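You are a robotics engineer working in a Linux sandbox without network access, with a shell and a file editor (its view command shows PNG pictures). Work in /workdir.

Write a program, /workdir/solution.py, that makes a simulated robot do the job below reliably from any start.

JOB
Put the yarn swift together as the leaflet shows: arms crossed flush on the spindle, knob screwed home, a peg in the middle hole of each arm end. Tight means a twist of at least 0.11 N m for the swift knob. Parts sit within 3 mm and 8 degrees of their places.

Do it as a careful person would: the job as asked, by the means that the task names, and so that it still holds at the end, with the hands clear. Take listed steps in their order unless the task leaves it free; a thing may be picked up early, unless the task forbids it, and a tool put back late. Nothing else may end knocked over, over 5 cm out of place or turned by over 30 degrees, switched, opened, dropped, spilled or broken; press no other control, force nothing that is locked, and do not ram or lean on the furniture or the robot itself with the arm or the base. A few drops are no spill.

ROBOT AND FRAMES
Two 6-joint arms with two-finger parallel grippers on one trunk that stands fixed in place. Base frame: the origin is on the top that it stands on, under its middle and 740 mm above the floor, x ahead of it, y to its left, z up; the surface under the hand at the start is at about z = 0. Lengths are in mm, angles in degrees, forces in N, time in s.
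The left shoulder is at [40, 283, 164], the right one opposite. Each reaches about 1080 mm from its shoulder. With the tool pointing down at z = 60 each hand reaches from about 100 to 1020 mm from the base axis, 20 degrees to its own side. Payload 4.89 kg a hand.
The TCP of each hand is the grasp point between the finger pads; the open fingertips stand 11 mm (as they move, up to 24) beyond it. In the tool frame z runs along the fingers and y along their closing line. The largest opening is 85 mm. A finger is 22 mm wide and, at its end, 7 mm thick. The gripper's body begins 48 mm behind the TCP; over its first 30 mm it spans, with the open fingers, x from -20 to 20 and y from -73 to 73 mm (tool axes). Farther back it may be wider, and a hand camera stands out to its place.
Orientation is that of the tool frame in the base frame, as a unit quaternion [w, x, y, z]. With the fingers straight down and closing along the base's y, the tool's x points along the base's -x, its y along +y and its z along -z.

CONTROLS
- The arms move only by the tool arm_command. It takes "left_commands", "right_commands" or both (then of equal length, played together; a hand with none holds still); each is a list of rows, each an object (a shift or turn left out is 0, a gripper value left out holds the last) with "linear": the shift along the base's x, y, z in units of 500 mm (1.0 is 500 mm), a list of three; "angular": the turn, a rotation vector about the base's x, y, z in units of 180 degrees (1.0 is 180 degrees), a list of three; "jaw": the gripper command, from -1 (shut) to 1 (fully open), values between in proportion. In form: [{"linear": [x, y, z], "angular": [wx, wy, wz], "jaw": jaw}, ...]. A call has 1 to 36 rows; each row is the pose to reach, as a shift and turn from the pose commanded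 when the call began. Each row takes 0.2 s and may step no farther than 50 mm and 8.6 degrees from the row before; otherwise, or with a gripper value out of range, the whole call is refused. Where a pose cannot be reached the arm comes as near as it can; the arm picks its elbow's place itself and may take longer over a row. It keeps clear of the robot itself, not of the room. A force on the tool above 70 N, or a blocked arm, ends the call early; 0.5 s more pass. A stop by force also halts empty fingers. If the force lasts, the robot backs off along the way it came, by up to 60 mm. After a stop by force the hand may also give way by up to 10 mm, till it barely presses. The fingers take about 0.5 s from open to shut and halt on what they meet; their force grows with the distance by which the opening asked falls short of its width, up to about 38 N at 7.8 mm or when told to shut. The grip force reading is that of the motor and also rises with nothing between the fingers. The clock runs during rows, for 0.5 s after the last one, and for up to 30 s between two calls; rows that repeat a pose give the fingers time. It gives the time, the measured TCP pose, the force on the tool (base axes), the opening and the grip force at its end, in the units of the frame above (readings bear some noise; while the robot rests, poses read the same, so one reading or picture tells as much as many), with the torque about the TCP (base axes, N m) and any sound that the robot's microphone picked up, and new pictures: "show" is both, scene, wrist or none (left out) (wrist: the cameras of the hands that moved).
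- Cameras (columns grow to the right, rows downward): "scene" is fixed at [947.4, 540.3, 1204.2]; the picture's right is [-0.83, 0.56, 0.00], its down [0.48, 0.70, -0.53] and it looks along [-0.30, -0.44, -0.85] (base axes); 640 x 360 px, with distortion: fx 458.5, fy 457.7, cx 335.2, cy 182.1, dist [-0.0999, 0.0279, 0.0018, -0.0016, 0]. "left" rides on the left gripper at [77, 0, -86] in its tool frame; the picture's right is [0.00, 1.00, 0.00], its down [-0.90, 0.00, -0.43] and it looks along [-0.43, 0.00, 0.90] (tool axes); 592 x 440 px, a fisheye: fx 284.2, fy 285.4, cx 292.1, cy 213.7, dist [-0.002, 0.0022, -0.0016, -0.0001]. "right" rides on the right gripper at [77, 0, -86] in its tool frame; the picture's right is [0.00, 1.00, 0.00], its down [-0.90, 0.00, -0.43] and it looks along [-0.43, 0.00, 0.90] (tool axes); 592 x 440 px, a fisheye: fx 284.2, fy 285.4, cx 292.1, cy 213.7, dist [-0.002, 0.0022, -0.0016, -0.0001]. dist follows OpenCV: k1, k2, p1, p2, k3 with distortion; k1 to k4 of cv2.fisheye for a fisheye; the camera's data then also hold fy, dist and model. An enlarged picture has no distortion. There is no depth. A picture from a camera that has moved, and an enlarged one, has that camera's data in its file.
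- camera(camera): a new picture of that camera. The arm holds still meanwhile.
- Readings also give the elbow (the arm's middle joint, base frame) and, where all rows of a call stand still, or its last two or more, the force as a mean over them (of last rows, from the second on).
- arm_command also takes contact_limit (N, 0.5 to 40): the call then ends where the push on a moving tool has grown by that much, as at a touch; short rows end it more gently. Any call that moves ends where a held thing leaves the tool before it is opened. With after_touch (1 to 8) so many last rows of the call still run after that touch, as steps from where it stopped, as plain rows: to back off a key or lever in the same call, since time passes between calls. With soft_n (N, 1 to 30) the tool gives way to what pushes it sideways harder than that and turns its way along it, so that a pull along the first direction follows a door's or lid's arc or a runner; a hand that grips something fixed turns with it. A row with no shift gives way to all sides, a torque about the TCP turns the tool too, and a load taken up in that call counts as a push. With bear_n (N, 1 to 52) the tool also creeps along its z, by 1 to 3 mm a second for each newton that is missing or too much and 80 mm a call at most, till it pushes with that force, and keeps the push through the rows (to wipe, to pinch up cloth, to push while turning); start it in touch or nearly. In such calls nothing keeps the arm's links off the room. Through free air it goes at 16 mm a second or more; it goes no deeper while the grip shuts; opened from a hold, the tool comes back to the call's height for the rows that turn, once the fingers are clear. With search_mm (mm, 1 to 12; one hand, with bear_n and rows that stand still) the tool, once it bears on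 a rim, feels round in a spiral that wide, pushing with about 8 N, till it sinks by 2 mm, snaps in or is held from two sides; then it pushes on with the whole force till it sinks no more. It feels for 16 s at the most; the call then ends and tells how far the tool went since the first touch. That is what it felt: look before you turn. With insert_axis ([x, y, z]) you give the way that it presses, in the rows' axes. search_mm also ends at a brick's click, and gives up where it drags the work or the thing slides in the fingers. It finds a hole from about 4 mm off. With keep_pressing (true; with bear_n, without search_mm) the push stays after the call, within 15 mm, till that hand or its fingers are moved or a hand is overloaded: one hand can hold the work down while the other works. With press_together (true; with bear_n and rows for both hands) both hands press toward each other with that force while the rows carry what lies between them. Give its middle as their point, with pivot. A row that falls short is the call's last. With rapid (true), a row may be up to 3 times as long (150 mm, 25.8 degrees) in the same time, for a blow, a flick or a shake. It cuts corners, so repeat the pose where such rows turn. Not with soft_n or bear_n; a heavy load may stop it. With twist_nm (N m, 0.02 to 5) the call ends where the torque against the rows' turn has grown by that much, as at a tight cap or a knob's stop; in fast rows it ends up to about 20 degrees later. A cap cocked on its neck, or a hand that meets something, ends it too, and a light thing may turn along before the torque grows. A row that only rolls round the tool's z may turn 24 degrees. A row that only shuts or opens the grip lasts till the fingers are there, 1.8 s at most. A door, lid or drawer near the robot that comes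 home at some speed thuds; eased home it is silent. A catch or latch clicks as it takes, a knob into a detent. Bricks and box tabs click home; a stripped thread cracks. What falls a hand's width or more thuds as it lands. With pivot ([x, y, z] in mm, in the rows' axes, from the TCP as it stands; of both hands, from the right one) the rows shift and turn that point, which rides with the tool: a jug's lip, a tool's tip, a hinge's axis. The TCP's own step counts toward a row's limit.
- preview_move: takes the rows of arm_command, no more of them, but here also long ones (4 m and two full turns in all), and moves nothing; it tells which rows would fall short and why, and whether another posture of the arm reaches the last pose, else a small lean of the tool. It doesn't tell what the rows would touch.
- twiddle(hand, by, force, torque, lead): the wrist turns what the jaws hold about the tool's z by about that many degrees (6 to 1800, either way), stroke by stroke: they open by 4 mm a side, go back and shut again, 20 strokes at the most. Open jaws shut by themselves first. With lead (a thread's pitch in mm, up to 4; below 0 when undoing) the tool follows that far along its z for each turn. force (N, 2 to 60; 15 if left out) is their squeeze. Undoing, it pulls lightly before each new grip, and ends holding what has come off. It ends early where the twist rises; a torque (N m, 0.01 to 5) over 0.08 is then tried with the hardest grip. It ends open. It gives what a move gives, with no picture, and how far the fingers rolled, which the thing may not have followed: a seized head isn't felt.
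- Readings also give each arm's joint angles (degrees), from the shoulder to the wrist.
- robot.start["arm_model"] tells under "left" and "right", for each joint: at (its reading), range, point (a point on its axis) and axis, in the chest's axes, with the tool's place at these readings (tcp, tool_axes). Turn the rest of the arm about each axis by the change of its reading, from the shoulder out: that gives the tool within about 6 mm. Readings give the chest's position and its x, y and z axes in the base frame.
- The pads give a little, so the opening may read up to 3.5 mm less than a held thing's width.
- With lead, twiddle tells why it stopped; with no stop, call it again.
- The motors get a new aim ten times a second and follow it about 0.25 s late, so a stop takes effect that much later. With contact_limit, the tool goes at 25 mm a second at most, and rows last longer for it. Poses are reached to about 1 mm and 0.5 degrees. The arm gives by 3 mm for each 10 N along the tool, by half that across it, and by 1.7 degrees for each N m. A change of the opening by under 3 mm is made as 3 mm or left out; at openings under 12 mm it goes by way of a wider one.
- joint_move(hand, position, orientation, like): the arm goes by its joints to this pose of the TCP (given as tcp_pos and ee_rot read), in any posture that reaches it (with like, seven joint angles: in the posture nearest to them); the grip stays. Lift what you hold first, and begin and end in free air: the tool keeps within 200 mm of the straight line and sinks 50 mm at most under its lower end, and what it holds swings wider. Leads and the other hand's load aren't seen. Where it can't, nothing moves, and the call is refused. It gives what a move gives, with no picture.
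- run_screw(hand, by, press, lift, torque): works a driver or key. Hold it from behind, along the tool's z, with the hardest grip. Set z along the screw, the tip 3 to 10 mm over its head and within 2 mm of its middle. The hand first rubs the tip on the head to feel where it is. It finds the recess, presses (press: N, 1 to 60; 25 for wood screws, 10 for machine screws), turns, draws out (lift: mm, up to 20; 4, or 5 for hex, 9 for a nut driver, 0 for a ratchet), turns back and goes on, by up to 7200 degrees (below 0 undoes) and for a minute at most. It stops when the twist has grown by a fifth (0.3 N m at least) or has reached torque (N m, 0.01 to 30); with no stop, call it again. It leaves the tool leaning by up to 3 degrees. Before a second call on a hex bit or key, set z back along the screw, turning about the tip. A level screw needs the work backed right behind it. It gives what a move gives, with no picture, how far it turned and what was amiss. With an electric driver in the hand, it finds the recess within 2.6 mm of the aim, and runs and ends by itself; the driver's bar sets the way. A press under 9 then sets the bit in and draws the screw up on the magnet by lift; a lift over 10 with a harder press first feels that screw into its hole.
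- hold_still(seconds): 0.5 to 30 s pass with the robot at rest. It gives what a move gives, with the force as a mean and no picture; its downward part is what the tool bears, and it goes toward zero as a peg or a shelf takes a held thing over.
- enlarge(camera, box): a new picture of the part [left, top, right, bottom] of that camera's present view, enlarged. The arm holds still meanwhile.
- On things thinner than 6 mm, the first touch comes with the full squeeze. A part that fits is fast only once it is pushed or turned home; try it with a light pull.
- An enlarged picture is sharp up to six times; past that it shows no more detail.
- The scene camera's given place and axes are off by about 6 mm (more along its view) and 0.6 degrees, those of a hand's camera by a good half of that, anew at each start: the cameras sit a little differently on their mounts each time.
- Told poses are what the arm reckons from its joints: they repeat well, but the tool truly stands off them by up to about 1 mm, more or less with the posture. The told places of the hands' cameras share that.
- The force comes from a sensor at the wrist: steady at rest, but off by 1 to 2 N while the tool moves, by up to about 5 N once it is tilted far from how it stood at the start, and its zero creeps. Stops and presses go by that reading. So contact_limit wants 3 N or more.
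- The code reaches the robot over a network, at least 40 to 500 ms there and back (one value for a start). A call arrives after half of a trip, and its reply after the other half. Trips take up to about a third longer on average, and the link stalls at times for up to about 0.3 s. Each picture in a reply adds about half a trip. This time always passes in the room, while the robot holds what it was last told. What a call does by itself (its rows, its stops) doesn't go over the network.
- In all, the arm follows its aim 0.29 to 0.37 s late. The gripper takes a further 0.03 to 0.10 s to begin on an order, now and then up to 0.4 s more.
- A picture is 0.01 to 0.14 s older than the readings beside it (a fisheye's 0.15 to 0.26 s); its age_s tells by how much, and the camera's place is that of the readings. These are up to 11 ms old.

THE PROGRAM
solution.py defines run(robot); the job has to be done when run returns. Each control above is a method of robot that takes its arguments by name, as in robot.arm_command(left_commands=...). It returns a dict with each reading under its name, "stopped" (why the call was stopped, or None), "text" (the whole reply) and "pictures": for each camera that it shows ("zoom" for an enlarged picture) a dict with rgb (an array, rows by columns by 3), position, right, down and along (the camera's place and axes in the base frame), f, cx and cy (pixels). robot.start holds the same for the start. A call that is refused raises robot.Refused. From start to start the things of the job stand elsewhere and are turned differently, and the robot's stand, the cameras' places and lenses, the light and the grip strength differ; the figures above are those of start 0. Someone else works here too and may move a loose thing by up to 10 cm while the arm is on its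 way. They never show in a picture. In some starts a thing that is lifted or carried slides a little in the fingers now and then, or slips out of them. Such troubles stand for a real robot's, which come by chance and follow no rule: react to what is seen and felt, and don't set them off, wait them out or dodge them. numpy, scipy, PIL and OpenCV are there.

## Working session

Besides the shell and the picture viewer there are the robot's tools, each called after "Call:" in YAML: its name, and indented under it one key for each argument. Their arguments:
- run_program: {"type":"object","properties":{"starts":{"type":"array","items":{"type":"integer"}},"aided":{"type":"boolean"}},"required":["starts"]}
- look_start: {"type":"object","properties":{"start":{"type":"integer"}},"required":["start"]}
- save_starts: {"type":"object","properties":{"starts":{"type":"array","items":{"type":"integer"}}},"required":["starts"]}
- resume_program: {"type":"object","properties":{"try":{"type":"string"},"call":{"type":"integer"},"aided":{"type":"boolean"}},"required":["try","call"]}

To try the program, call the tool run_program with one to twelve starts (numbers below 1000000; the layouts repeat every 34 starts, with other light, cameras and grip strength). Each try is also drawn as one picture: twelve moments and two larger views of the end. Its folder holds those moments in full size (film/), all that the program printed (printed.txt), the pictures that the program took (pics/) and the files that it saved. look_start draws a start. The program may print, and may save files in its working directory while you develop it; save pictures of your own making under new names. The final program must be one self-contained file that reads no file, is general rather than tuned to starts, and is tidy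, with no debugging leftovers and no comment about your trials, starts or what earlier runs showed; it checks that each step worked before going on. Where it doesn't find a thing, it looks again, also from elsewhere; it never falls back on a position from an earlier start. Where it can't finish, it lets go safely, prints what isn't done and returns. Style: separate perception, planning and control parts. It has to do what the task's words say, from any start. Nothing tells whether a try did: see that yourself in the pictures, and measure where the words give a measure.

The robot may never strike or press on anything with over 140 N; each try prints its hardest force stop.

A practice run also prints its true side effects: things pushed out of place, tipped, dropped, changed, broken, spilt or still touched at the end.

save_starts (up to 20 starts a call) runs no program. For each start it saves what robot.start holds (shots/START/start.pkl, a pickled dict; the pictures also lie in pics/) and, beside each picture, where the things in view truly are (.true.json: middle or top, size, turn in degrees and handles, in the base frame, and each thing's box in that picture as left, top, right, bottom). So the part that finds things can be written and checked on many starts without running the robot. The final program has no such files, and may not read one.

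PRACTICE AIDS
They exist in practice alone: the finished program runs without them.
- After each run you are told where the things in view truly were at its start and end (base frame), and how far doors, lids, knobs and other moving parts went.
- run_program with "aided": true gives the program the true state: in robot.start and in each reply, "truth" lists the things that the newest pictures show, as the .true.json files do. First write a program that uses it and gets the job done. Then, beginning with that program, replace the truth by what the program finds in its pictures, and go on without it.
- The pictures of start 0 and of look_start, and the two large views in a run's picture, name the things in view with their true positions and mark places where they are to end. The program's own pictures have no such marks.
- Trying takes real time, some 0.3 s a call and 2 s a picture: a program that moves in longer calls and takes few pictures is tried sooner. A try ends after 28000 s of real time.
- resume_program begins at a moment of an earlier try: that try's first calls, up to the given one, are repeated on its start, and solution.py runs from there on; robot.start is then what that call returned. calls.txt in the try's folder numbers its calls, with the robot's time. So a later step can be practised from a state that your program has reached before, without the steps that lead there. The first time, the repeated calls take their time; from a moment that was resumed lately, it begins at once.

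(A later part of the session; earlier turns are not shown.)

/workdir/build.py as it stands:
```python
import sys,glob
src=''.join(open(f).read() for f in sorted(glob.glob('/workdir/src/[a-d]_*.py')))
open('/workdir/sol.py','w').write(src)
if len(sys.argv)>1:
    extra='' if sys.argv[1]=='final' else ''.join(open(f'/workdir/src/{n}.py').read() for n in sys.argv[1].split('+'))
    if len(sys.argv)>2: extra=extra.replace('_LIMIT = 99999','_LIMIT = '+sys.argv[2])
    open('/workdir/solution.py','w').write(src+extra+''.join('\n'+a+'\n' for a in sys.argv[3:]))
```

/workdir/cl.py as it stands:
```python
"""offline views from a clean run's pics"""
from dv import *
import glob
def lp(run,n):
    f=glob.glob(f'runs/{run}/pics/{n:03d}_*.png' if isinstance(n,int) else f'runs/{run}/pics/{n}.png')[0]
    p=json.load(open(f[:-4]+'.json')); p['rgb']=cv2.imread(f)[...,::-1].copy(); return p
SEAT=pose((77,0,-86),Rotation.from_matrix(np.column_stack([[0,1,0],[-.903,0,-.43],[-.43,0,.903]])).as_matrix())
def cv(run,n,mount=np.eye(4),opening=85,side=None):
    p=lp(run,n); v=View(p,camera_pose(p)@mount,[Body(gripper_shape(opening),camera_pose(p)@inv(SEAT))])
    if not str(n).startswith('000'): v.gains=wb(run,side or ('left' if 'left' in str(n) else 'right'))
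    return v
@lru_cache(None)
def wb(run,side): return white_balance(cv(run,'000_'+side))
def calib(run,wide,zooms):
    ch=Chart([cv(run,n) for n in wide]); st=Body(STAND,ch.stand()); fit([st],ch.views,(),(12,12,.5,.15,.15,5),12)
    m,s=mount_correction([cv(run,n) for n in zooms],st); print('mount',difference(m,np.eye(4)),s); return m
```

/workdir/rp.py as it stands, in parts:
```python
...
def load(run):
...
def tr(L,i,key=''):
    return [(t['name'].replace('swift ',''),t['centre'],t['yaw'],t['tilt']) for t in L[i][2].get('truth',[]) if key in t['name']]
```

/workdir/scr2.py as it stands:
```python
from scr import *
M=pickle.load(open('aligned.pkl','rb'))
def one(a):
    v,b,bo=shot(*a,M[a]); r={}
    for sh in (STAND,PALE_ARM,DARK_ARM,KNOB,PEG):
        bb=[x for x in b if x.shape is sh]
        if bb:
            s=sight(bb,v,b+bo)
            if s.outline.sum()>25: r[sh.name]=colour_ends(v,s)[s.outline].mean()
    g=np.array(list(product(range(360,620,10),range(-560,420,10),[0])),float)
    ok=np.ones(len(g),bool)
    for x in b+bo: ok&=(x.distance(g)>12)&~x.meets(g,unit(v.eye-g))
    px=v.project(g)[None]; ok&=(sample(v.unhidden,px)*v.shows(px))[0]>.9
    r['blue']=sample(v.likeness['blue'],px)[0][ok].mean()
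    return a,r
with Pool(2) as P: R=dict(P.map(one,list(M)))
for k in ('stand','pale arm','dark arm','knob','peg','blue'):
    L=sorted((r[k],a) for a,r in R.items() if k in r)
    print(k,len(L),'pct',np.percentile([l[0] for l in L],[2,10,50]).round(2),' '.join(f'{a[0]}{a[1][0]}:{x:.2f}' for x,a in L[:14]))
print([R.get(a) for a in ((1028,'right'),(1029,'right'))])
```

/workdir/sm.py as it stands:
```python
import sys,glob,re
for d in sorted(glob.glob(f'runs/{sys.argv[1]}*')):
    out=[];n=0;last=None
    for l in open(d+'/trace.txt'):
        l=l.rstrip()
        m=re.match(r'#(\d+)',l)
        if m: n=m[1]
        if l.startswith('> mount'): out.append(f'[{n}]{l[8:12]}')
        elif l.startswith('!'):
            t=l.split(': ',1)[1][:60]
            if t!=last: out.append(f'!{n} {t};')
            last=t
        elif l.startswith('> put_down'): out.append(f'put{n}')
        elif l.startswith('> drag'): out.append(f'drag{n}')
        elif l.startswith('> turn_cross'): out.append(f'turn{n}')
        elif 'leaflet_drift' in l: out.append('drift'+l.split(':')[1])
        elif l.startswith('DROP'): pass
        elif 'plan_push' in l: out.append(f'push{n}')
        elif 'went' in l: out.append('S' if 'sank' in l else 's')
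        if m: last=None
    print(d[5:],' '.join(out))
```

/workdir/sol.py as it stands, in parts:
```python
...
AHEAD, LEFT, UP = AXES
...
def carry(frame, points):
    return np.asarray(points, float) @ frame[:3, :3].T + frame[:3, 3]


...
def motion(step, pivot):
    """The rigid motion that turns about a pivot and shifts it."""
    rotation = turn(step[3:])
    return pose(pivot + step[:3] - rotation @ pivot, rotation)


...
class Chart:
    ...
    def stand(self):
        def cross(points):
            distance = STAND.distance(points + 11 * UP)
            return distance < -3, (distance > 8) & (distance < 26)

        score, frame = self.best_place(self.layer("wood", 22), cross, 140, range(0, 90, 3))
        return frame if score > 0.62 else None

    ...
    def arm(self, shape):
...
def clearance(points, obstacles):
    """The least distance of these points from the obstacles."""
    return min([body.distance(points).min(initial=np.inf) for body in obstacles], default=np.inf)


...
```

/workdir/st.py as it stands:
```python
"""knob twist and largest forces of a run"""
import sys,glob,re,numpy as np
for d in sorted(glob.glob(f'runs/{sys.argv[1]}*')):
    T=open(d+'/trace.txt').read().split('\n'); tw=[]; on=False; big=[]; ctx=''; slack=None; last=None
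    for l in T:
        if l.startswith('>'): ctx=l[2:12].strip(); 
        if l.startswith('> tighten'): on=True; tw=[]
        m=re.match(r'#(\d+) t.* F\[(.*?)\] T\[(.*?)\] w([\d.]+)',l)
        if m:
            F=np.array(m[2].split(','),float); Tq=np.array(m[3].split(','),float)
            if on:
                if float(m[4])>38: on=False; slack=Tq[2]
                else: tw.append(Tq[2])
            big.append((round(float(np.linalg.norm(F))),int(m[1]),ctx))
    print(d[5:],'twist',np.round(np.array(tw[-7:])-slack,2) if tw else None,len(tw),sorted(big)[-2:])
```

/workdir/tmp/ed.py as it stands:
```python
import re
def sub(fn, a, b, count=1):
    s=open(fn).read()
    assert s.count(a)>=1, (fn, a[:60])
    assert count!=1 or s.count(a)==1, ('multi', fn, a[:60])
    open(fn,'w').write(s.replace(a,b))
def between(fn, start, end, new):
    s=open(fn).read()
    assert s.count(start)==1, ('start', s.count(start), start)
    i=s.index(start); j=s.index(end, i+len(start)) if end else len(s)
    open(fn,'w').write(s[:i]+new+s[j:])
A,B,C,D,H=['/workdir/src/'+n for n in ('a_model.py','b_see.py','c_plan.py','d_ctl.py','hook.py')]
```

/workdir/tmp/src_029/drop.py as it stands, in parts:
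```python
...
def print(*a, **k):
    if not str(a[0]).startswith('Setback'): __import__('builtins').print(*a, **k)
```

View /workdir/tmp/a.png

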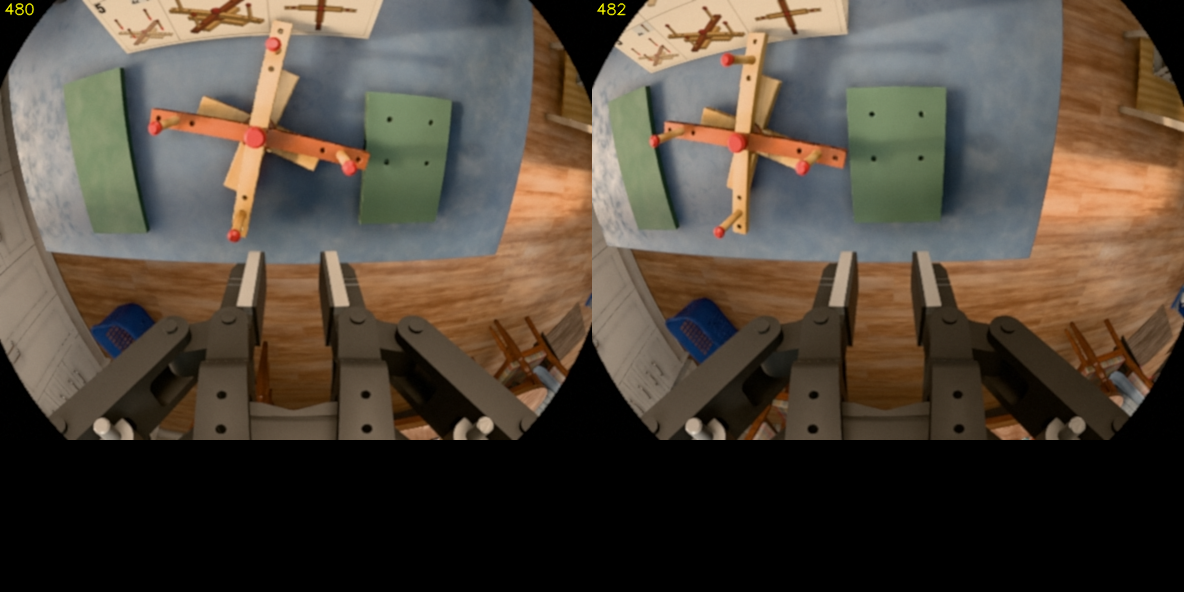

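```bash
cd /workdir/tmp; cat > e8.py <<'E'
from ed import *
between(C,'''    """Whether the arms can be turned about the spindle by this angle without''','''

def free_seats''','''    """Whether the arms can be turned about the spindle by this angle without running into anything."""
    cloud = np.vstack([arm.cloud for arm in arms])
    swept = [carry(motion(np.r_[0, 0, 0, UP * part], stand.position), cloud) for part in np.linspace(0, angle, 16)]
    return clearance(np.vstack(swept), obstacles) > min(3, clearance(cloud, obstacles) - 0.3)
''')
E
python3 e8.py; cd ..; python3 build.py hook 1100; python3 scr2.py | head -6; python3 -c "
print([(n,n%34) for n in (2079,2048,2088,2117,2004,2082,2136,2072,2067,2018,2134,2025,2098,2102,2103,2034,2116,2001,2114,2106,131,122,124)])"
```

```text
stand 426 pct [0.9  0.97 1.  ] 2027l:0.03 2071l:0.45 2111l:0.61 2125l:0.65 31l:0.82 2125r:0.82 2102l:0.85 3l:0.86 2094l:0.90 2072l:0.90 26l:0.91 23l:0.93 2134l:0.95 2066l:0.95
pale arm 382 pct [0.86 0.95 1.  ] 2027l:0.04 23l:0.72 137l:0.80 2125l:0.81 103l:0.83 2041l:0.83 124l:0.85 2007l:0.85 2018l:0.86 2049l:0.87 1l:0.89 2075l:0.89 11l:0.91 2067l:0.91
dark arm 319 pct [0.58 0.76 0.97] 2027l:0.09 2067l:0.51 2114l:0.52 2106l:0.53 2066l:0.54 10l:0.55 23l:0.56 4l:0.62 2133l:0.63 25l:0.63 2018l:0.64 1l:0.66 2044l:0.66 2135l:0.66
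knob 410 pct [1. 1. 1.] 2027l:0.00 2136r:0.47 2125l:0.83 2001r:0.85 106r:0.88 29r:0.95 1029r:0.99 0l:1.00 0r:1.00 1l:1.00 1r:1.00 2l:1.00 2r:1.00 3l:1.00
peg 395 pct [0.77 0.81 0.94] 2027l:0.64 2135l:0.70 2075l:0.73 2033l:0.73 2054l:0.74 2036l:0.74 2000l:0.75 2126l:0.76 22l:0.77 1l:0.77 2031l:0.78 2016l:0.78 6l:0.78 33l:0.79
blue 428 pct [0.92 0.97 0.99] 2027l:0.00 2125r:0.74 2125l:0.79 2004r:0.81 2098l:0.88 2102r:0.89 1029l:0.90 24r:0.92 1029r:0.92 134r:0.92 2104r:0.93 2082r:0.93 2134r:0.93 2034r:0.93
[(2079, 5), (2048, 8), (2088, 14), (2117, 9), (2004, 32), (2082, 8), (2136, 28), (2072, 32), (2067, 27), (2018, 12), (2134, 26), (2025, 19), (2098, 24), (2102, 28), (2103, 29), (2034, 28), (2116, 8), (2001, 29), (2114, 6), (2106, 32), (131, 29), (122, 20), (124, 22)]
```

Call:
run_program:
  starts: [2008,2079,2048,2117,2004,2136,2072,2067,2018,2134,131,122]
  aided: true

```text
start 2008: the program ran to its end; ended at 842 s after 363 calls; force stops 0; side effects: none; picture: runs/038_start2008/film.png
truly, at the start (base frame, mm): swift stand middle [457.0, -5.0, 31.0], turned -25.0 degrees; pale arm middle [486.0, -290.0, 27.0], turned -179.0 degrees; dark arm middle [488.0, -360.0, 27.0], turned -179.0 degrees; swift peg middle [432.0, 215.0, 55.0], turned 91.0 degrees; swift peg middle [430.0, 295.0, 55.0], turned 91.0 degrees; swift peg middle [507.0, 217.0, 55.0], turned 91.0 degrees; swift peg middle [505.0, 297.0, 55.0], turned 91.0 degrees; swift knob middle [578.0, 326.0, 30.0], turned -17.0 degrees; swift arm board middle [487.0, -325.0, 9.0], turned 91.0 degrees; swift peg board middle [506.0, 257.0, 9.0], turned 91.0 degrees; swift leaflet middle [179.0, -32.0, 133.0], turned 85.0 degrees
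truly, at the end (base frame, mm): swift stand middle [456.0, -5.0, 31.0], turned -25.0 degrees; pale arm middle [456.0, -5.0, 41.0], turned -116.0 degrees; dark arm middle [456.0, -5.0, 41.0], turned 154.0 degrees; swift peg middle [397.0, -125.0, 87.0], turned 85.0 degrees; swift peg middle [337.0, 55.0, 87.0], turned 155.0 degrees; swift peg middle [576.0, -65.0, 87.0], turned 155.0 degrees; swift peg middle [515.0, 115.0, 87.0], turned 65.0 degrees; swift knob middle [456.0, -5.0, 63.0], turned 94.0 degrees
Setback: the knob is no longer where it was
The swift is put together.
real 1284s cpu 115s calls 364

start 2079: the program ran to its end; ended at 785 s after 347 calls; force stops 0; side effects: none; picture: runs/038_start2079/film.png
truly, at the start (base frame, mm): swift stand middle [538.0, -43.0, 31.0], turned 14.0 degrees; pale arm middle [501.0, -263.0, 27.0], turned -177.0 degrees; dark arm middle [505.0, -333.0, 27.0], turned -177.0 degrees; swift peg middle [426.0, 218.0, 55.0], turned 90.0 degrees; swift peg middle [427.0, 298.0, 55.0], turned 90.0 degrees; swift peg middle [501.0, 218.0, 55.0], turned 90.0 degrees; swift peg middle [502.0, 298.0, 55.0], turned 90.0 degrees; swift knob middle [577.0, 321.0, 30.0], turned 56.0 degrees; swift peg board middle [501.0, 258.0, 9.0], turned 90.0 degrees; swift arm board middle [503.0, -298.0, 9.0], turned 93.0 degrees; swift leaflet middle [205.0, 37.0, 133.0], turned 99.0 degrees
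truly, at the end (base frame, mm): swift stand middle [536.0, -40.0, 31.0], turned 13.0 degrees; pale arm middle [536.0, -40.0, 41.0], turned -166.0 degrees; dark arm middle [536.0, -40.0, 41.0], turned 104.0 degrees; swift peg middle [504.0, 90.0, 87.0], turned 113.0 degrees; swift peg middle [666.0, -8.0, 87.0], turned 132.0 degrees; swift peg middle [406.0, -71.0, 87.0], turned 30.0 degrees; swift peg middle [567.0, -170.0, 87.0], turned 89.0 degrees; swift knob middle [536.0, -40.0, 63.0], turned -155.0 degrees
The swift is put together.
real 1175s cpu 100s calls 348

start 2048: the program ran to its end; ended at 707 s after 342 calls; force stops 0; side effects: none; picture: runs/038_start2048/film.png
truly, at the start (base frame, mm): swift stand middle [509.0, 29.0, 31.0], turned -113.0 degrees; pale arm middle [504.0, -206.0, 27.0], turned -178.0 degrees; dark arm middle [507.0, -276.0, 27.0], turned -178.0 degrees; swift peg middle [435.0, 322.0, 55.0], turned 78.0 degrees; swift peg middle [452.0, 400.0, 55.0], turned 78.0 degrees; swift peg middle [509.0, 306.0, 55.0], turned 78.0 degrees; swift peg middle [525.0, 385.0, 55.0], turned 78.0 degrees; swift knob middle [623.0, 310.0, 30.0], turned -153.0 degrees; swift peg board middle [517.0, 346.0, 9.0], turned 78.0 degrees; swift arm board middle [505.0, -241.0, 9.0], turned 92.0 degrees; swift leaflet middle [189.0, -26.0, 133.0], turned 86.0 degrees
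truly, at the end (base frame, mm): swift stand middle [504.0, 32.0, 31.0], turned -114.0 degrees; pale arm middle [504.0, 32.0, 41.0], turned -114.0 degrees; dark arm middle [504.0, 32.0, 41.0], turned 156.0 degrees; swift peg middle [627.0, -22.0, 87.0], turned 147.0 degrees; swift peg middle [558.0, 155.0, 87.0], turned 44.0 degrees; swift peg middle [449.0, -90.0, 87.0], turned 54.0 degrees; swift peg middle [382.0, 86.0, 87.0], turned 124.0 degrees; swift knob middle [504.0, 32.0, 63.0], turned -76.0 degrees
The swift is put together.
real 1087s cpu 104s calls 343

start 2117: the program ran to its end; ended at 928 s after 373 calls; force stops 0; side effects: none; picture: runs/038_start2117/film.png
truly, at the start (base frame, mm): swift stand middle [521.0, -69.0, 31.0], turned 9.0 degrees; pale arm middle [454.0, -389.0, 27.0], turned 176.0 degrees; dark arm middle [447.0, -477.0, 27.0], turned -177.0 degrees; swift peg middle [384.0, 141.0, 55.0], turned 104.0 degrees; swift peg middle [365.0, 219.0, 55.0], turned 104.0 degrees; swift peg middle [457.0, 159.0, 55.0], turned 104.0 degrees; swift peg middle [438.0, 237.0, 55.0], turned 104.0 degrees; swift knob middle [524.0, 165.0, 30.0], turned -73.0 degrees; swift leaflet middle [173.0, -110.0, 133.0], turned 90.0 degrees; swift peg board middle [447.0, 198.0, 9.0], turned 104.0 degrees; swift arm board middle [452.0, -424.0, 9.0], turned 86.0 degrees
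truly, at the end (base frame, mm): swift stand middle [520.0, -72.0, 31.0], turned 9.0 degrees; pale arm middle [520.0, -72.0, 41.0], turned -172.0 degrees; dark arm middle [520.0, -72.0, 41.0], turned 98.0 degrees; swift peg middle [653.0, -53.0, 87.0], turned 52.0 degrees; swift peg middle [501.0, 60.0, 87.0], turned 122.0 degrees; swift peg middle [539.0, -204.0, 87.0], turned 120.0 degrees; swift peg middle [388.0, -90.0, 87.0], turned 42.0 degrees; swift knob middle [520.0, -72.0, 63.0], turned 176.0 degrees
The swift is put together.
real 1345s cpu 127s calls 374 ['0.0] the right upper arm leant on something, up to 7 N chest']

start 2004: the program ran to its end; ended at 762 s after 379 calls; force stops 0; side effects: none; picture: runs/038_start2004/film.png
truly, at the start (base frame, mm): swift stand middle [481.0, 65.0, 31.0], turned -131.0 degrees; pale arm middle [503.0, -200.0, 27.0], turned -166.0 degrees; dark arm middle [520.0, -267.0, 27.0], turned -166.0 degrees; swift peg middle [455.0, 315.0, 55.0], turned 93.0 degrees; swift peg middle [450.0, 395.0, 55.0], turned 93.0 degrees; swift peg middle [530.0, 319.0, 55.0], turned 93.0 degrees; swift peg middle [525.0, 399.0, 55.0], turned 93.0 degrees; swift knob middle [640.0, 309.0, 30.0], turned 111.0 degrees; swift leaflet middle [198.0, -11.0, 133.0], turned 88.0 degrees; swift arm board middle [512.0, -233.0, 9.0], turned 104.0 degrees; swift peg board middle [527.0, 359.0, 9.0], turned 93.0 degrees
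truly, at the end (base frame, mm): swift stand middle [475.0, 67.0, 31.0], turned -132.0 degrees; pale arm middle [475.0, 66.0, 41.0], turned -131.0 degrees; dark arm middle [475.0, 66.0, 41.0], turned 139.0 degrees; swift peg middle [387.0, -34.0, 87.0], turned 52.0 degrees; swift peg middle [563.0, 167.0, 87.0], turned 44.0 degrees; swift peg middle [576.0, -22.0, 87.0], turned 142.0 degrees; swift peg middle [375.0, 154.0, 87.0], turned 122.0 degrees; swift knob middle [475.0, 67.0, 63.0], turned -171.0 degrees
Setback: the dark arm slipped out of the fingers
The swift is put together.
real 1182s cpu 106s calls 380

start 2136: the program ran to its end; ended at 698 s after 354 calls; force stops 0; side effects: none; picture: runs/038_start2136/film.png
truly, at the start (base frame, mm): swift stand middle [483.0, -15.0, 31.0], turned -119.0 degrees; pale arm middle [490.0, -242.0, 27.0], turned -172.0 degrees; dark arm middle [500.0, -312.0, 27.0], turned -172.0 degrees; swift peg middle [448.0, 295.0, 55.0], turned 94.0 degrees; swift peg middle [442.0, 375.0, 55.0], turned 94.0 degrees; swift peg middle [523.0, 300.0, 55.0], turned 94.0 degrees; swift peg middle [517.0, 380.0, 55.0], turned 94.0 degrees; swift knob middle [598.0, 367.0, 30.0], turned 173.0 degrees; swift arm board middle [495.0, -277.0, 9.0], turned 98.0 degrees; swift peg board middle [520.0, 340.0, 9.0], turned 94.0 degrees
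truly, at the end (base frame, mm): swift stand middle [480.0, -11.0, 31.0], turned -121.0 degrees; pale arm middle [480.0, -11.0, 41.0], turned 150.0 degrees; dark arm middle [480.0, -11.0, 41.0], turned -120.0 degrees; swift peg middle [413.0, -126.0, 87.0], turned 63.0 degrees; swift peg middle [365.0, 56.0, 87.0], turned 134.0 degrees; swift peg middle [597.0, -78.0, 87.0], turned -26.0 degrees; swift peg middle [548.0, 105.0, 87.0], turned 54.0 degrees; swift knob middle [480.0, -11.0, 63.0], turned -87.0 degrees
The swift is put together.
real 1117s cpu 113s calls 355

start 2072: the program ran to its end; ended at 757 s after 347 calls; force stops 0; side effects: none; picture: runs/038_start2072/film.png
truly, at the start (base frame, mm): swift stand middle [481.0, 65.0, 31.0], turned -131.0 degrees; pale arm middle [503.0, -200.0, 27.0], turned -166.0 degrees; dark arm middle [520.0, -267.0, 27.0], turned -166.0 degrees; swift peg middle [455.0, 315.0, 55.0], turned 93.0 degrees; swift peg middle [450.0, 395.0, 55.0], turned 93.0 degrees; swift peg middle [530.0, 319.0, 55.0], turned 93.0 degrees; swift peg middle [525.0, 399.0, 55.0], turned 93.0 degrees; swift knob middle [640.0, 309.0, 30.0], turned 111.0 degrees; swift arm board middle [512.0, -233.0, 9.0], turned 104.0 degrees; swift peg board middle [527.0, 359.0, 9.0], turned 93.0 degrees; swift leaflet middle [198.0, -11.0, 133.0], turned 88.0 degrees
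truly, at the end (base frame, mm): swift stand middle [483.0, 65.0, 31.0], turned -131.0 degrees; pale arm middle [483.0, 65.0, 41.0], turned -132.0 degrees; dark arm middle [483.0, 65.0, 41.0], turned 138.0 degrees; swift peg middle [394.0, -35.0, 87.0], turned 52.0 degrees; swift peg middle [572.0, 165.0, 87.0], turned 42.0 degrees; swift peg middle [583.0, -25.0, 87.0], turned 147.0 degrees; swift peg middle [383.0, 154.0, 87.0], turned 124.0 degrees; swift knob middle [483.0, 65.0, 63.0], turned -169.0 degrees
The swift is put together.
real 1136s cpu 102s calls 348

start 2067: the program ran to its end; ended at 758 s after 365 calls; force stops 0; side effects: none; picture: runs/038_start2067/film.png
truly, at the start (base frame, mm): swift stand middle [473.0, -66.0, 31.0], turned 21.0 degrees; pale arm middle [492.0, -363.0, 27.0], turned 175.0 degrees; dark arm middle [463.0, -435.0, 27.0], turned -180.0 degrees; swift peg middle [435.0, 145.0, 55.0], turned 101.0 degrees; swift peg middle [420.0, 223.0, 55.0], turned 101.0 degrees; swift peg middle [509.0, 158.0, 55.0], turned 101.0 degrees; swift peg middle [494.0, 237.0, 55.0], turned 101.0 degrees; swift knob middle [607.0, 225.0, 30.0], turned 78.0 degrees; swift arm board middle [489.0, -398.0, 9.0], turned 85.0 degrees; swift peg board middle [501.0, 198.0, 9.0], turned 101.0 degrees; swift leaflet middle [199.0, -94.0, 133.0], turned 88.0 degrees
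truly, at the end (base frame, mm): swift stand middle [466.0, -61.0, 31.0], turned 21.0 degrees; pale arm middle [466.0, -61.0, 41.0], turned -144.0 degrees; dark arm middle [466.0, -61.0, 41.0], turned 126.0 degrees; swift peg middle [544.0, -170.0, 87.0], turned 147.0 degrees; swift peg middle [574.0, 18.0, 87.0], turned 67.0 degrees; swift peg middle [358.0, -139.0, 87.0], turned 66.0 degrees; swift peg middle [387.0, 47.0, 87.0], turned 137.0 degrees; swift knob middle [466.0, -61.0, 63.0], turned -169.0 degrees
Setback: the knob is no longer where it was
Setback: the arms cannot be turned
The swift is put together.
real 1198s cpu 101s calls 366

start 2018: the program ran to its end; ended at 865 s after 359 calls; force stops 0; side effects: none; picture: runs/038_start2018/film.png
truly, at the start (base frame, mm): swift stand middle [495.0, -12.0, 31.0], turned -164.0 degrees; pale arm middle [498.0, -276.0, 27.0], turned 177.0 degrees; dark arm middle [495.0, -346.0, 27.0], turned 177.0 degrees; swift peg middle [431.0, 208.0, 55.0], turned 95.0 degrees; swift peg middle [425.0, 288.0, 55.0], turned 95.0 degrees; swift peg middle [506.0, 214.0, 55.0], turned 95.0 degrees; swift peg middle [500.0, 294.0, 55.0], turned 95.0 degrees; swift knob middle [581.0, 239.0, 30.0], turned 72.0 degrees; swift peg board middle [503.0, 254.0, 9.0], turned 95.0 degrees; swift arm board middle [496.0, -311.0, 9.0], turned 87.0 degrees; swift leaflet middle [209.0, 75.0, 133.0], turned 90.0 degrees
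truly, at the end (base frame, mm): swift stand middle [497.0, -11.0, 31.0], turned -164.0 degrees; pale arm middle [497.0, -11.0, 41.0], turned -165.0 degrees; dark arm middle [496.0, -11.0, 41.0], turned 104.0 degrees; swift peg middle [368.0, -44.0, 87.0], turned 19.0 degrees; swift peg middle [463.0, 118.0, 87.0], turned 110.0 degrees; swift peg middle [529.0, -141.0, 87.0], turned 139.0 degrees; swift peg middle [626.0, 22.0, 87.0], turned 19.0 degrees; swift knob middle [497.0, -11.0, 63.0], turned 128.0 degrees
The swift is put together.
real 1312s cpu 112s calls 360

start 2134: the program ran to its end; ended at 857 s after 389 calls; force stops 0; side effects: none; picture: runs/038_start2134/film.png
truly, at the start (base frame, mm): swift stand middle [465.0, 18.0, 31.0], turned 176.0 degrees; pale arm middle [490.0, -236.0, 27.0], turned 177.0 degrees; dark arm middle [526.0, -304.0, 27.0], turned 2.0 degrees; swift peg middle [414.0, 286.0, 55.0], turned 97.0 degrees; swift peg middle [404.0, 366.0, 55.0], turned 97.0 degrees; swift peg middle [488.0, 296.0, 55.0], turned 97.0 degrees; swift peg middle [478.0, 375.0, 55.0], turned 97.0 degrees; swift knob middle [642.0, 396.0, 12.0], turned -77.0 degrees; swift leaflet middle [190.0, -7.0, 133.0], turned 91.0 degrees; swift arm board middle [488.0, -271.0, 9.0], turned 87.0 degrees; swift peg board middle [483.0, 336.0, 9.0], turned 97.0 degrees
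truly, at the end (base frame, mm): swift stand middle [465.0, 21.0, 31.0], turned 176.0 degrees; pale arm middle [465.0, 21.0, 41.0], turned 176.0 degrees; dark arm middle [465.0, 21.0, 41.0], turned 86.0 degrees; swift peg middle [455.0, -112.0, 87.0], turned 93.0 degrees; swift peg middle [332.0, 31.0, 87.0], turned -6.0 degrees; swift peg middle [599.0, 12.0, 87.0], turned 3.0 degrees; swift peg middle [476.0, 155.0, 87.0], turned 83.0 degrees; swift knob middle [465.0, 21.0, 63.0], turned 160.0 degrees
The swift is put together.
real 1320s cpu 176s calls 390

start 131: the program ran to its end; ended at 781 s after 346 calls; force stops 0; side effects: none; picture: runs/038_start131/film.png
truly, at the start (base frame, mm): swift stand middle [558.0, 6.0, 31.0], turned -100.0 degrees; pale arm middle [505.0, -322.0, 27.0], turned 174.0 degrees; dark arm middle [498.0, -392.0, 27.0], turned 174.0 degrees; swift peg middle [425.0, 197.0, 55.0], turned 99.0 degrees; swift peg middle [413.0, 276.0, 55.0], turned 99.0 degrees; swift peg middle [499.0, 208.0, 55.0], turned 99.0 degrees; swift peg middle [487.0, 287.0, 55.0], turned 99.0 degrees; swift knob middle [615.0, 340.0, 14.0], turned 83.0 degrees; swift peg board middle [493.0, 248.0, 9.0], turned 99.0 degrees; swift arm board middle [501.0, -357.0, 9.0], turned 84.0 degrees
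truly, at the end (base frame, mm): swift stand middle [553.0, 14.0, 31.0], turned -104.0 degrees; pale arm middle [553.0, 14.0, 41.0], turned 167.0 degrees; dark arm middle [553.0, 14.0, 41.0], turned -103.0 degrees; swift peg middle [683.0, -16.0, 87.0], turned 16.0 degrees; swift peg middle [584.0, 144.0, 87.0], turned 85.0 degrees; swift peg middle [521.0, -116.0, 87.0], turned 98.0 degrees; swift peg middle [423.0, 45.0, 87.0], turned -4.0 degrees; swift knob middle [553.0, 14.0, 63.0], turned 160.0 degrees
The swift is put together.
real 1232s cpu 112s calls 347

start 122: the program ran to its end; ended at 840 s after 348 calls; force stops 0; side effects: none; picture: runs/038_start122/film.png
truly, at the start (base frame, mm): swift stand middle [491.0, -43.0, 31.0], turned -121.0 degrees; pale arm middle [494.0, -302.0, 27.0], turned -174.0 degrees; dark arm middle [501.0, -372.0, 27.0], turned -174.0 degrees; swift peg middle [417.0, 222.0, 55.0], turned 79.0 degrees; swift peg middle [433.0, 301.0, 55.0], turned 79.0 degrees; swift peg middle [490.0, 207.0, 55.0], turned 79.0 degrees; swift peg middle [506.0, 286.0, 55.0], turned 79.0 degrees; swift knob middle [609.0, 279.0, 30.0], turned 150.0 degrees; swift peg board middle [498.0, 247.0, 9.0], turned 79.0 degrees; swift arm board middle [497.0, -337.0, 9.0], turned 96.0 degrees
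truly, at the end (base frame, mm): swift stand middle [489.0, -37.0, 31.0], turned -123.0 degrees; pale arm middle [489.0, -37.0, 41.0], turned 147.0 degrees; dark arm middle [489.0, -37.0, 41.0], turned -123.0 degrees; swift peg middle [563.0, 75.0, 87.0], turned 66.0 degrees; swift peg middle [601.0, -111.0, 87.0], turned 105.0 degrees; swift peg middle [416.0, -149.0, 87.0], turned 15.0 degrees; swift peg middle [377.0, 36.0, 87.0], turned 136.0 degrees; swift knob middle [489.0, -37.0, 63.0], turned -42.0 degrees
The swift is put together.
real 1279s cpu 113s calls 349
```

```bash
cd /workdir; python3 sm.py 038 | cut -c5-260; python3 st.py 038 | cut -c5-90; python3 - <<'E'
from rp import *
for r in ('038_start2008','038_start2067'):
    L=load(r); last=None
    for i in range(len(L)):
        if isinstance(L[i][2],dict):
            t=tr(L,i,'knob')
            if t and t[0][1][2]<35 and t[0][1]!=last: print(r,i,t); last=t[0][1]
E
grep -h "fit: \|best: " runs/038*/trace.txt | grep -c .; grep -c "^> align" runs/038*/trace.txt | tr '\n' ' ' | sed 's/runs.038_start//g; s/.trace.txt//g'
```

```text
start122 [28]pale S [62]dark [97]knob drift [ 3.4 -0. ] [225]peg [254]peg [285]peg [314]peg drift [ 3.4 -0. ]
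start131 [28]pale [60]dark [91]knob drift [12.2  4. ] [217]peg [250]peg [281]peg [310]peg drift [12.2  4. ]
start2004 [28]pale S [59]dark !78 the dark arm slipped out of the fingers; [80]dark S S S [123]knob drift [ 0.1 -0. ] [257]peg [287]peg [316]peg [345]peg drift [ 0.1 -0. ]
start2008 [28]pale S [61]dark S [93]knob !107 the knob is no longer where it was; [108]knob drift [22.3  6. ] [240]peg [269]peg [298]peg [329]peg drift [22.3  6. ]
start2018 [28]pale [61]dark S [96]knob drift [4. 0.] [229]peg [258]peg [292]peg [325]peg drift [4. 0.]
start2048 [28]pale S [64]dark [97]knob S drift [0. 0.] [217]peg [246]peg [275]peg [308]peg drift [-0.3  0. ]
start2067 [28]pale S [59]dark [91]knob !102 the knob is no longer where it was; [103]knob s drift [24.7  6. ] [235]peg [264]peg [295]peg [324]peg drift [24.7  6. ] turn364 !364 the arms cannot be turned;
start2072 [28]pale [60]dark [95]knob drift [-7.9 -0. ] [222]peg [251]peg [280]peg [309]peg drift [-7.9 -0. ]
start2079 [28]pale S [59]dark [91]knob drift [ 8.8 -4. ] [217]peg [246]peg [279]peg [312]peg drift [ 9.5 -4. ]
start2117 [28]pale [61]dark s S S S [110]knob drift [41.5 10. ] drift [41.5 10. ] push236 drift [0.1 2. ] [246]peg [279]peg [310]peg [339]peg drift [0.1 2. ]
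start2134 [28]pale [60]dark S [91]knob put109 [117]knob put134 [142]knob drift [-4.  0.] [262]peg [291]peg [320]peg [353]peg drift [-4.  0.]
start2136 [28]pale S [59]dark S [90]knob drift [4. 0.] [222]peg [251]peg [284]peg [320]peg drift [4. 0.]
start122 twist [0.16 0.1  0.16 0.12 0.12 0.05 0.04] 23 [(8, 309, 'drive'), (9, 338, 'd
start131 twist [0.12 0.14 0.14 0.2  0.25 0.09 0.12] 19 [(8, 276, 'drive'), (8, 336, 'd
start2004 twist [0.19 0.2  0.16 0.32 0.2  0.21 0.12] 26 [(9, 281, 'drive'), (9, 340, '
start2008 twist [0.19 0.19 0.24 0.45 0.36 0.31 0.31] 25 [(9, 353, 'drive'), (10, 324, 
start2018 twist [0.13 0.2  0.24 0.34 0.24 0.22 0.19] 24 [(9, 253, 'drive'), (9, 349, '
start2048 twist [0.16 0.16 0.17 0.19 0.29 0.2  0.17] 12 [(8, 332, 'drive'), (9, 208, '
start2067 twist [0.12 0.16 0.15 0.16 0.38 0.25 0.1 ] 19 [(8, 290, 'drive'), (11, 129, 
start2072 twist [0.19 0.13 0.13 0.18 0.34 0.19 0.22] 17 [(9, 205, 'tighten'), (9, 206,
start2079 twist [0.17 0.18 0.18 0.47 0.37 0.28 0.24] 16 [(8, 307, 'drive'), (8, 337, '
start2117 twist [0.13 0.14 0.14 0.3  0.19 0.2  0.19] 18 [(8, 305, 'drive'), (8, 334, '
start2134 twist [0.13 0.16 0.18 0.19 0.21 0.2  0.2 ] 11 [(9, 172, 'run_down'), (9, 173
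start2136 twist [0.15 0.04 0.16 0.2  0.3  0.24 0.09] 25 [(8, 194, 'tighten'), (8, 195,
038_start2008 0 [('knob', [578.0, 326.0, 30.0], -17.0, 0)]
038_start2008 105 [('knob', [554.0, 271.0, 30.0], -20.0, 0)]
038_start2067 0 [('knob', [607.0, 225.0, 30.0], 78.0, 0)]
038_start2067 101 [('knob', [550.0, 201.0, 30.0], 89.0, 0)]
3477
122:7 131:7 2004:8 2008:7 2018:7 2048:7 2067:7 2072:7 2079:7 2117:8 2134:7 2136:7 
```

```bash
cd /workdir; cat st.py; n=$(grep -n "^> tighten" runs/038_start122/trace.txt | cut -d: -f1); sed -n "$((n-14)),$((n+28))p" runs/038_start122/trace.txt | sed 's/  */ /g' | cut -c1-125
```

```text
"""knob twist and largest forces of a run"""
import sys,glob,re,numpy as np
for d in sorted(glob.glob(f'runs/{sys.argv[1]}*')):
    T=open(d+'/trace.txt').read().split('\n'); tw=[]; on=False; big=[]; ctx=''; slack=None; last=None
    for l in T:
        if l.startswith('>'): ctx=l[2:12].strip(); 
        if l.startswith('> tighten'): on=True; tw=[]
        m=re.match(r'#(\d+) t.* F\[(.*?)\] T\[(.*?)\] w([\d.]+)',l)
        if m:
            F=np.array(m[2].split(','),float); Tq=np.array(m[3].split(','),float)
            if on:
                if float(m[4])>38: on=False; slack=Tq[2]
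                else: tw.append(Tq[2])
            big.append((round(float(np.linalg.norm(F))),int(m[1]),ctx))
    print(d[5:],'twist',np.round(np.array(tw[-7:])-slack,2) if tw else None,len(tw),sorted(big)[-2:])
 fit: knobx1 [489.2 -36.99 50.99] h-37.3 t[-0.1 0.7] o0.62 e0.97 n168
#187 t500.5 l n3 [490.1, -37.4, 81.7] j6=167.9 F[0.23, 0.31, -0.11] T[-0.02, 0.02, -0.01] w44.0 g0.1 
#188 t502.6 l n3 [490.1, -37.6, 81.8] j6=168.2 F[0.3, 0.24, 0.25] T[-0.01, 0.04, 0.01] w32.8 g17.4 
#189 t504.2 l n3 [490.1, -37.6, 81.7] j6=168.1 F[-0.03, 0.7, 2.67] T[0.0, 0.07, 0.01] w32.8 g17.6 
#190 t509.7 l n20 [488.8, -37.0, 81.3] j6=19.1 F[1.2, -0.2, 1.0] T[-0.05, 0.03, -0.02] w32.8 g17.4 ['stopped in row 20 (left 
> regrip_knob knob
#191 t511.6 l n3 [488.8, -37.0, 81.2] j6=19.1 F[0.48, 0.3, 0.44] T[-0.07, 0.07, -0.01] w44.0 g0.1 
#192 t513.2 l n3 [488.8, -37.0, 81.2] j6=19.1 F[0.45, 0.36, 0.41] T[-0.05, 0.04, -0.01] w44.0 g0.1 
#193 enlarge
 fit: knobx1 [489.24 -36.94 50.72] h173.8 t[ 0.3 -0.4] o0.64 e0.98 n168
 fit: knobx1 [489.24 -36.95 50.72] h173.8 t[ 0.2 -0.4] o0.64 e0.98 n168
 fit: knobx1 [489.23 -36.94 50.72] h173.8 t[ 0.3 -0.4] o0.64 e0.98 n168
#194 t515.8 l n3 [488.8, -37.1, 81.2] j6=19.3 F[0.61, 0.32, 0.28] T[-0.05, 0.11, -0.01] w44.0 g0.1 
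#195 t517.9 l n3 [488.8, -37.2, 81.3] j6=19.4 F[0.62, 0.29, 0.34] T[-0.03, 0.08, 0.05] w32.8 g18.0 
> tighten 
#196 t519.6 l n3 [488.8, -37.2, 81.3] j6=19.5 F[0.67, 0.33, 0.29] T[-0.05, 0.08, 0.03] w32.8 g22.7 
#197 t521.3 l n3 [488.8, -37.2, 81.2] j6=19.5 F[-0.45, 1.17, 4.69] T[-0.04, 0.12, 0.08] w32.8 g22.4 
#198 t523.0 l n3 [488.8, -37.2, 81.2] j6=19.6 F[-1.15, 1.49, 7.09] T[0.02, 0.1, 0.08] w32.8 g22.5 
#199 t524.7 l n3 [488.7, -37.2, 81.2] j6=18.3 F[-1.27, 1.57, 7.17] T[-0.01, 0.09, 0.09] w32.8 g22.2 
#200 t526.3 l n3 [488.8, -37.1, 81.0] j6=16.5 F[-1.24, 1.96, 7.22] T[0.0, 0.04, 0.09] w32.8 g22.1 
#201 t528.0 l n3 [488.8, -37.1, 81.0] j6=14.8 F[-1.4, 2.04, 7.18] T[-0.03, 0.08, 0.09] w32.8 g22.1 
#202 t529.7 l n3 [488.8, -37.2, 81.0] j6=13.2 F[-1.26, 1.87, 6.95] T[-0.03, 0.16, 0.12] w32.8 g23.0 
#203 t531.4 l n3 [488.8, -37.1, 81.0] j6=11.6 F[-1.24, 1.69, 7.04] T[0.01, 0.1, 0.11] w32.8 g22.2 
#204 t533.1 l n3 [488.7, -37.1, 81.0] j6=10.2 F[-1.34, 1.68, 6.93] T[0.02, 0.08, 0.11] w32.8 g22.6 
#205 t534.8 l n3 [488.7, -37.1, 80.9] j6=8.3 F[-1.39, 1.79, 7.09] T[-0.03, 0.1, 0.13] w32.8 g22.8 
#206 t536.5 l n3 [488.7, -37.1, 80.9] j6=7.0 F[-1.04, 1.66, 7.28] T[-0.03, 0.16, 0.1] w32.8 g22.7 
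#207 t538.1 l n3 [488.7, -37.1, 80.9] j6=5.4 F[-1.08, 1.81, 7.43] T[0.02, 0.1, 0.16] w32.8 g22.4 
#208 t539.8 l n3 [488.7, -37.1, 80.9] j6=3.6 F[-1.23, 1.76, 7.2] T[0.01, 0.11, 0.17] w32.8 g22.9 
#209 t541.5 l n3 [488.7, -37.0, 80.9] j6=2.3 F[-1.21, 1.97, 7.23] T[-0.09, 0.13, 0.16] w32.8 g23.0 
#210 t543.2 l n3 [488.7, -37.0, 80.9] j6=0.6 F[-1.59, 1.81, 7.19] T[-0.03, 0.07, 0.14] w32.8 g22.3 
#211 t544.8 l n3 [488.7, -37.0, 80.8] j6=-1.1 F[-1.49, 1.84, 7.2] T[-0.07, 0.07, 0.18] w32.8 g22.9 
#212 t546.5 l n3 [488.7, -37.0, 80.8] j6=-2.6 F[-1.49, 1.54, 7.24] T[0.02, 0.04, 0.16] w32.8 g22.4 
#213 t548.2 l n3 [488.8, -37.4, 80.3] j6=-4.3 F[-1.0, 1.23, 6.09] T[-0.06, 0.1, 0.1] w32.8 g22.9 
#214 t549.9 l n3 [489.0, -37.5, 80.1] j6=-5.9 F[-0.53, 1.17, 4.5] T[-0.11, 0.08, 0.16] w32.8 g23.0 
#215 t551.6 l n3 [489.2, -37.6, 80.0] j6=-7.4 F[-0.46, 1.48, 4.95] T[-0.1, 0.09, 0.12] w32.8 g22.6 
#216 t553.2 l n3 [489.1, -37.7, 79.9] j6=-9.1 F[-0.42, 1.45, 4.51] T[-0.12, 0.05, 0.12] w32.8 g23.3 
#217 t554.9 l n3 [489.1, -37.7, 79.9] j6=-9.2 F[-0.35, 1.6, 2.83] T[-0.15, 0.08, 0.05] w32.8 g22.9 
#218 t556.6 l n3 [489.1, -37.7, 79.9] j6=-9.3 F[0.26, 1.13, 0.65] T[-0.19, 0.07, 0.04] w32.8 g22.4 
#219 t558.5 l n3 [489.1, -37.7, 79.8] j6=-9.3 F[0.13, 0.94, 0.16] T[-0.12, 0.01, 0.0] w44.0 g0.0 
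#220 t561.0 l n7 [488.7, -36.8, 124.4] j6=-9.3 F[-0.05, 0.68, -0.25] T[-0.08, -0.01, -0.02] w44.0 g0.2 
#221 enlarge
> accept knob
 fit: standx3 [489.42 -37.01 0.03] h57.2 t[ 0. -0.] o0.90 e0.83 n269
```

```bash
cd /workdir; cat src/drop.py src/force.py src/roll.py; python3 build.py hook+drop+force 1100
```

```text
# ---- development: let parts fall on the way, to practise getting them back ----
import sys as _sys
_DROPS = {}; _RNG = [None]; _NDROP = 2; TRIES = 16
_travel = Job.travel
def _dropping(self, tool, opening=None):
    hand = self.hand; n = len(self.placed)
    if _sys._getframe(1).f_code.co_name == 'insert' and hand.load and _DROPS.get(n, 0) < _NDROP:
        if _RNG[0] is None: _RNG[0] = np.random.default_rng(int(abs(self.stand.position.sum()) * 1000))
        _DROPS[n] = _DROPS.get(n, 0) + 1
        poses = route(hand, tool, self.things(), 25.0)
        k = int(_RNG[0].integers(1, max(2, len(poses) - 1)))
        if k > 8:
            hand.follow(poses[:k - 6]); poses = line(hand.pose, poses[k - 6], 45, 8.2) + poses[k - 5:]; k = 6
        poses = poses[:k + 2]
        steps = [difference(f, hand.pose) for f in poses]
        rows = [{"linear": list(s[:3] / 500), "angular": list(s[3:] / 180)} for s in steps]
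        for r in rows[k:]: r['jaw'] = float((hand.opening + 14) / 42.5 - 1)
        _TR.append(f'DROP {hand.load.shape.name} from {hand.load.middle.round()}')
        reply = self.robot.arm_command(**{f"{hand.side}_commands": rows})
        hand.readings.clear(); hand.readings.update(reply)
        hand.load = None; hand.set_jaws(hand.opening + 3)
        raise Setback('dropped')
    return _travel(self, tool, opening)
Job.travel = _dropping
def print(*a, **k):
    if not str(a[0]).startswith('Setback'): __import__('builtins').print(*a, **k)

# ---- development: force the skills that make room ----
_NDROP = 1; _DRAGGED = set()
_plan_grasp = plan_grasp
def plan_grasp(part, hands, seats, obstacles):
    job = _sys._getframe(1).f_locals['self']; n = len(job.placed)
    if seats and _DROPS.get(n) and n not in _DRAGGED and part.cloud[:, 2].max() < 45 and n in (1, 2, 3, 5):
        _DRAGGED.add(n); _TR.append('FORCED'); return None
    return _plan_grasp(part, hands, seats, obstacles)
_mount = Job.mount
def _mounting(self, shape, attempt):
    if len(self.placed) == 6 and 'turn' not in _DRAGGED:
        _DRAGGED.add('turn'); self.survey(self.hand, LOOKOUTS[0]); return self.make_room(None, 0)
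    return _mount(self, shape, attempt)
Job.mount = _mounting

# ---- development: turn the pale arm upside down first ----
_FLIP = [True]
_rc, _ag = resting_cost, arm_grips
def resting_cost(shape, tilt, drop): return _rc(shape, 180 - tilt if _FLIP[0] else tilt, drop)
def arm_grips(arm):
    if arm.axis[2] < -0.8 and _FLIP[0]: _FLIP[0] = False; _TR.append('FLIPPED')
    return _ag(Body(arm.shape, rolled(arm.pose, 180)) if _FLIP[0] else arm)
_m = Job.mount
def _mnt(self, shape, attempt):
    if self.placed: raise KeyboardInterrupt
    if _FLIP[0]:
        for h in self.hands: h.put_downs = min(h.put_downs, 0) if attempt < 3 else h.put_downs
    return _m(self, shape, attempt)
Job.mount = _mnt
```

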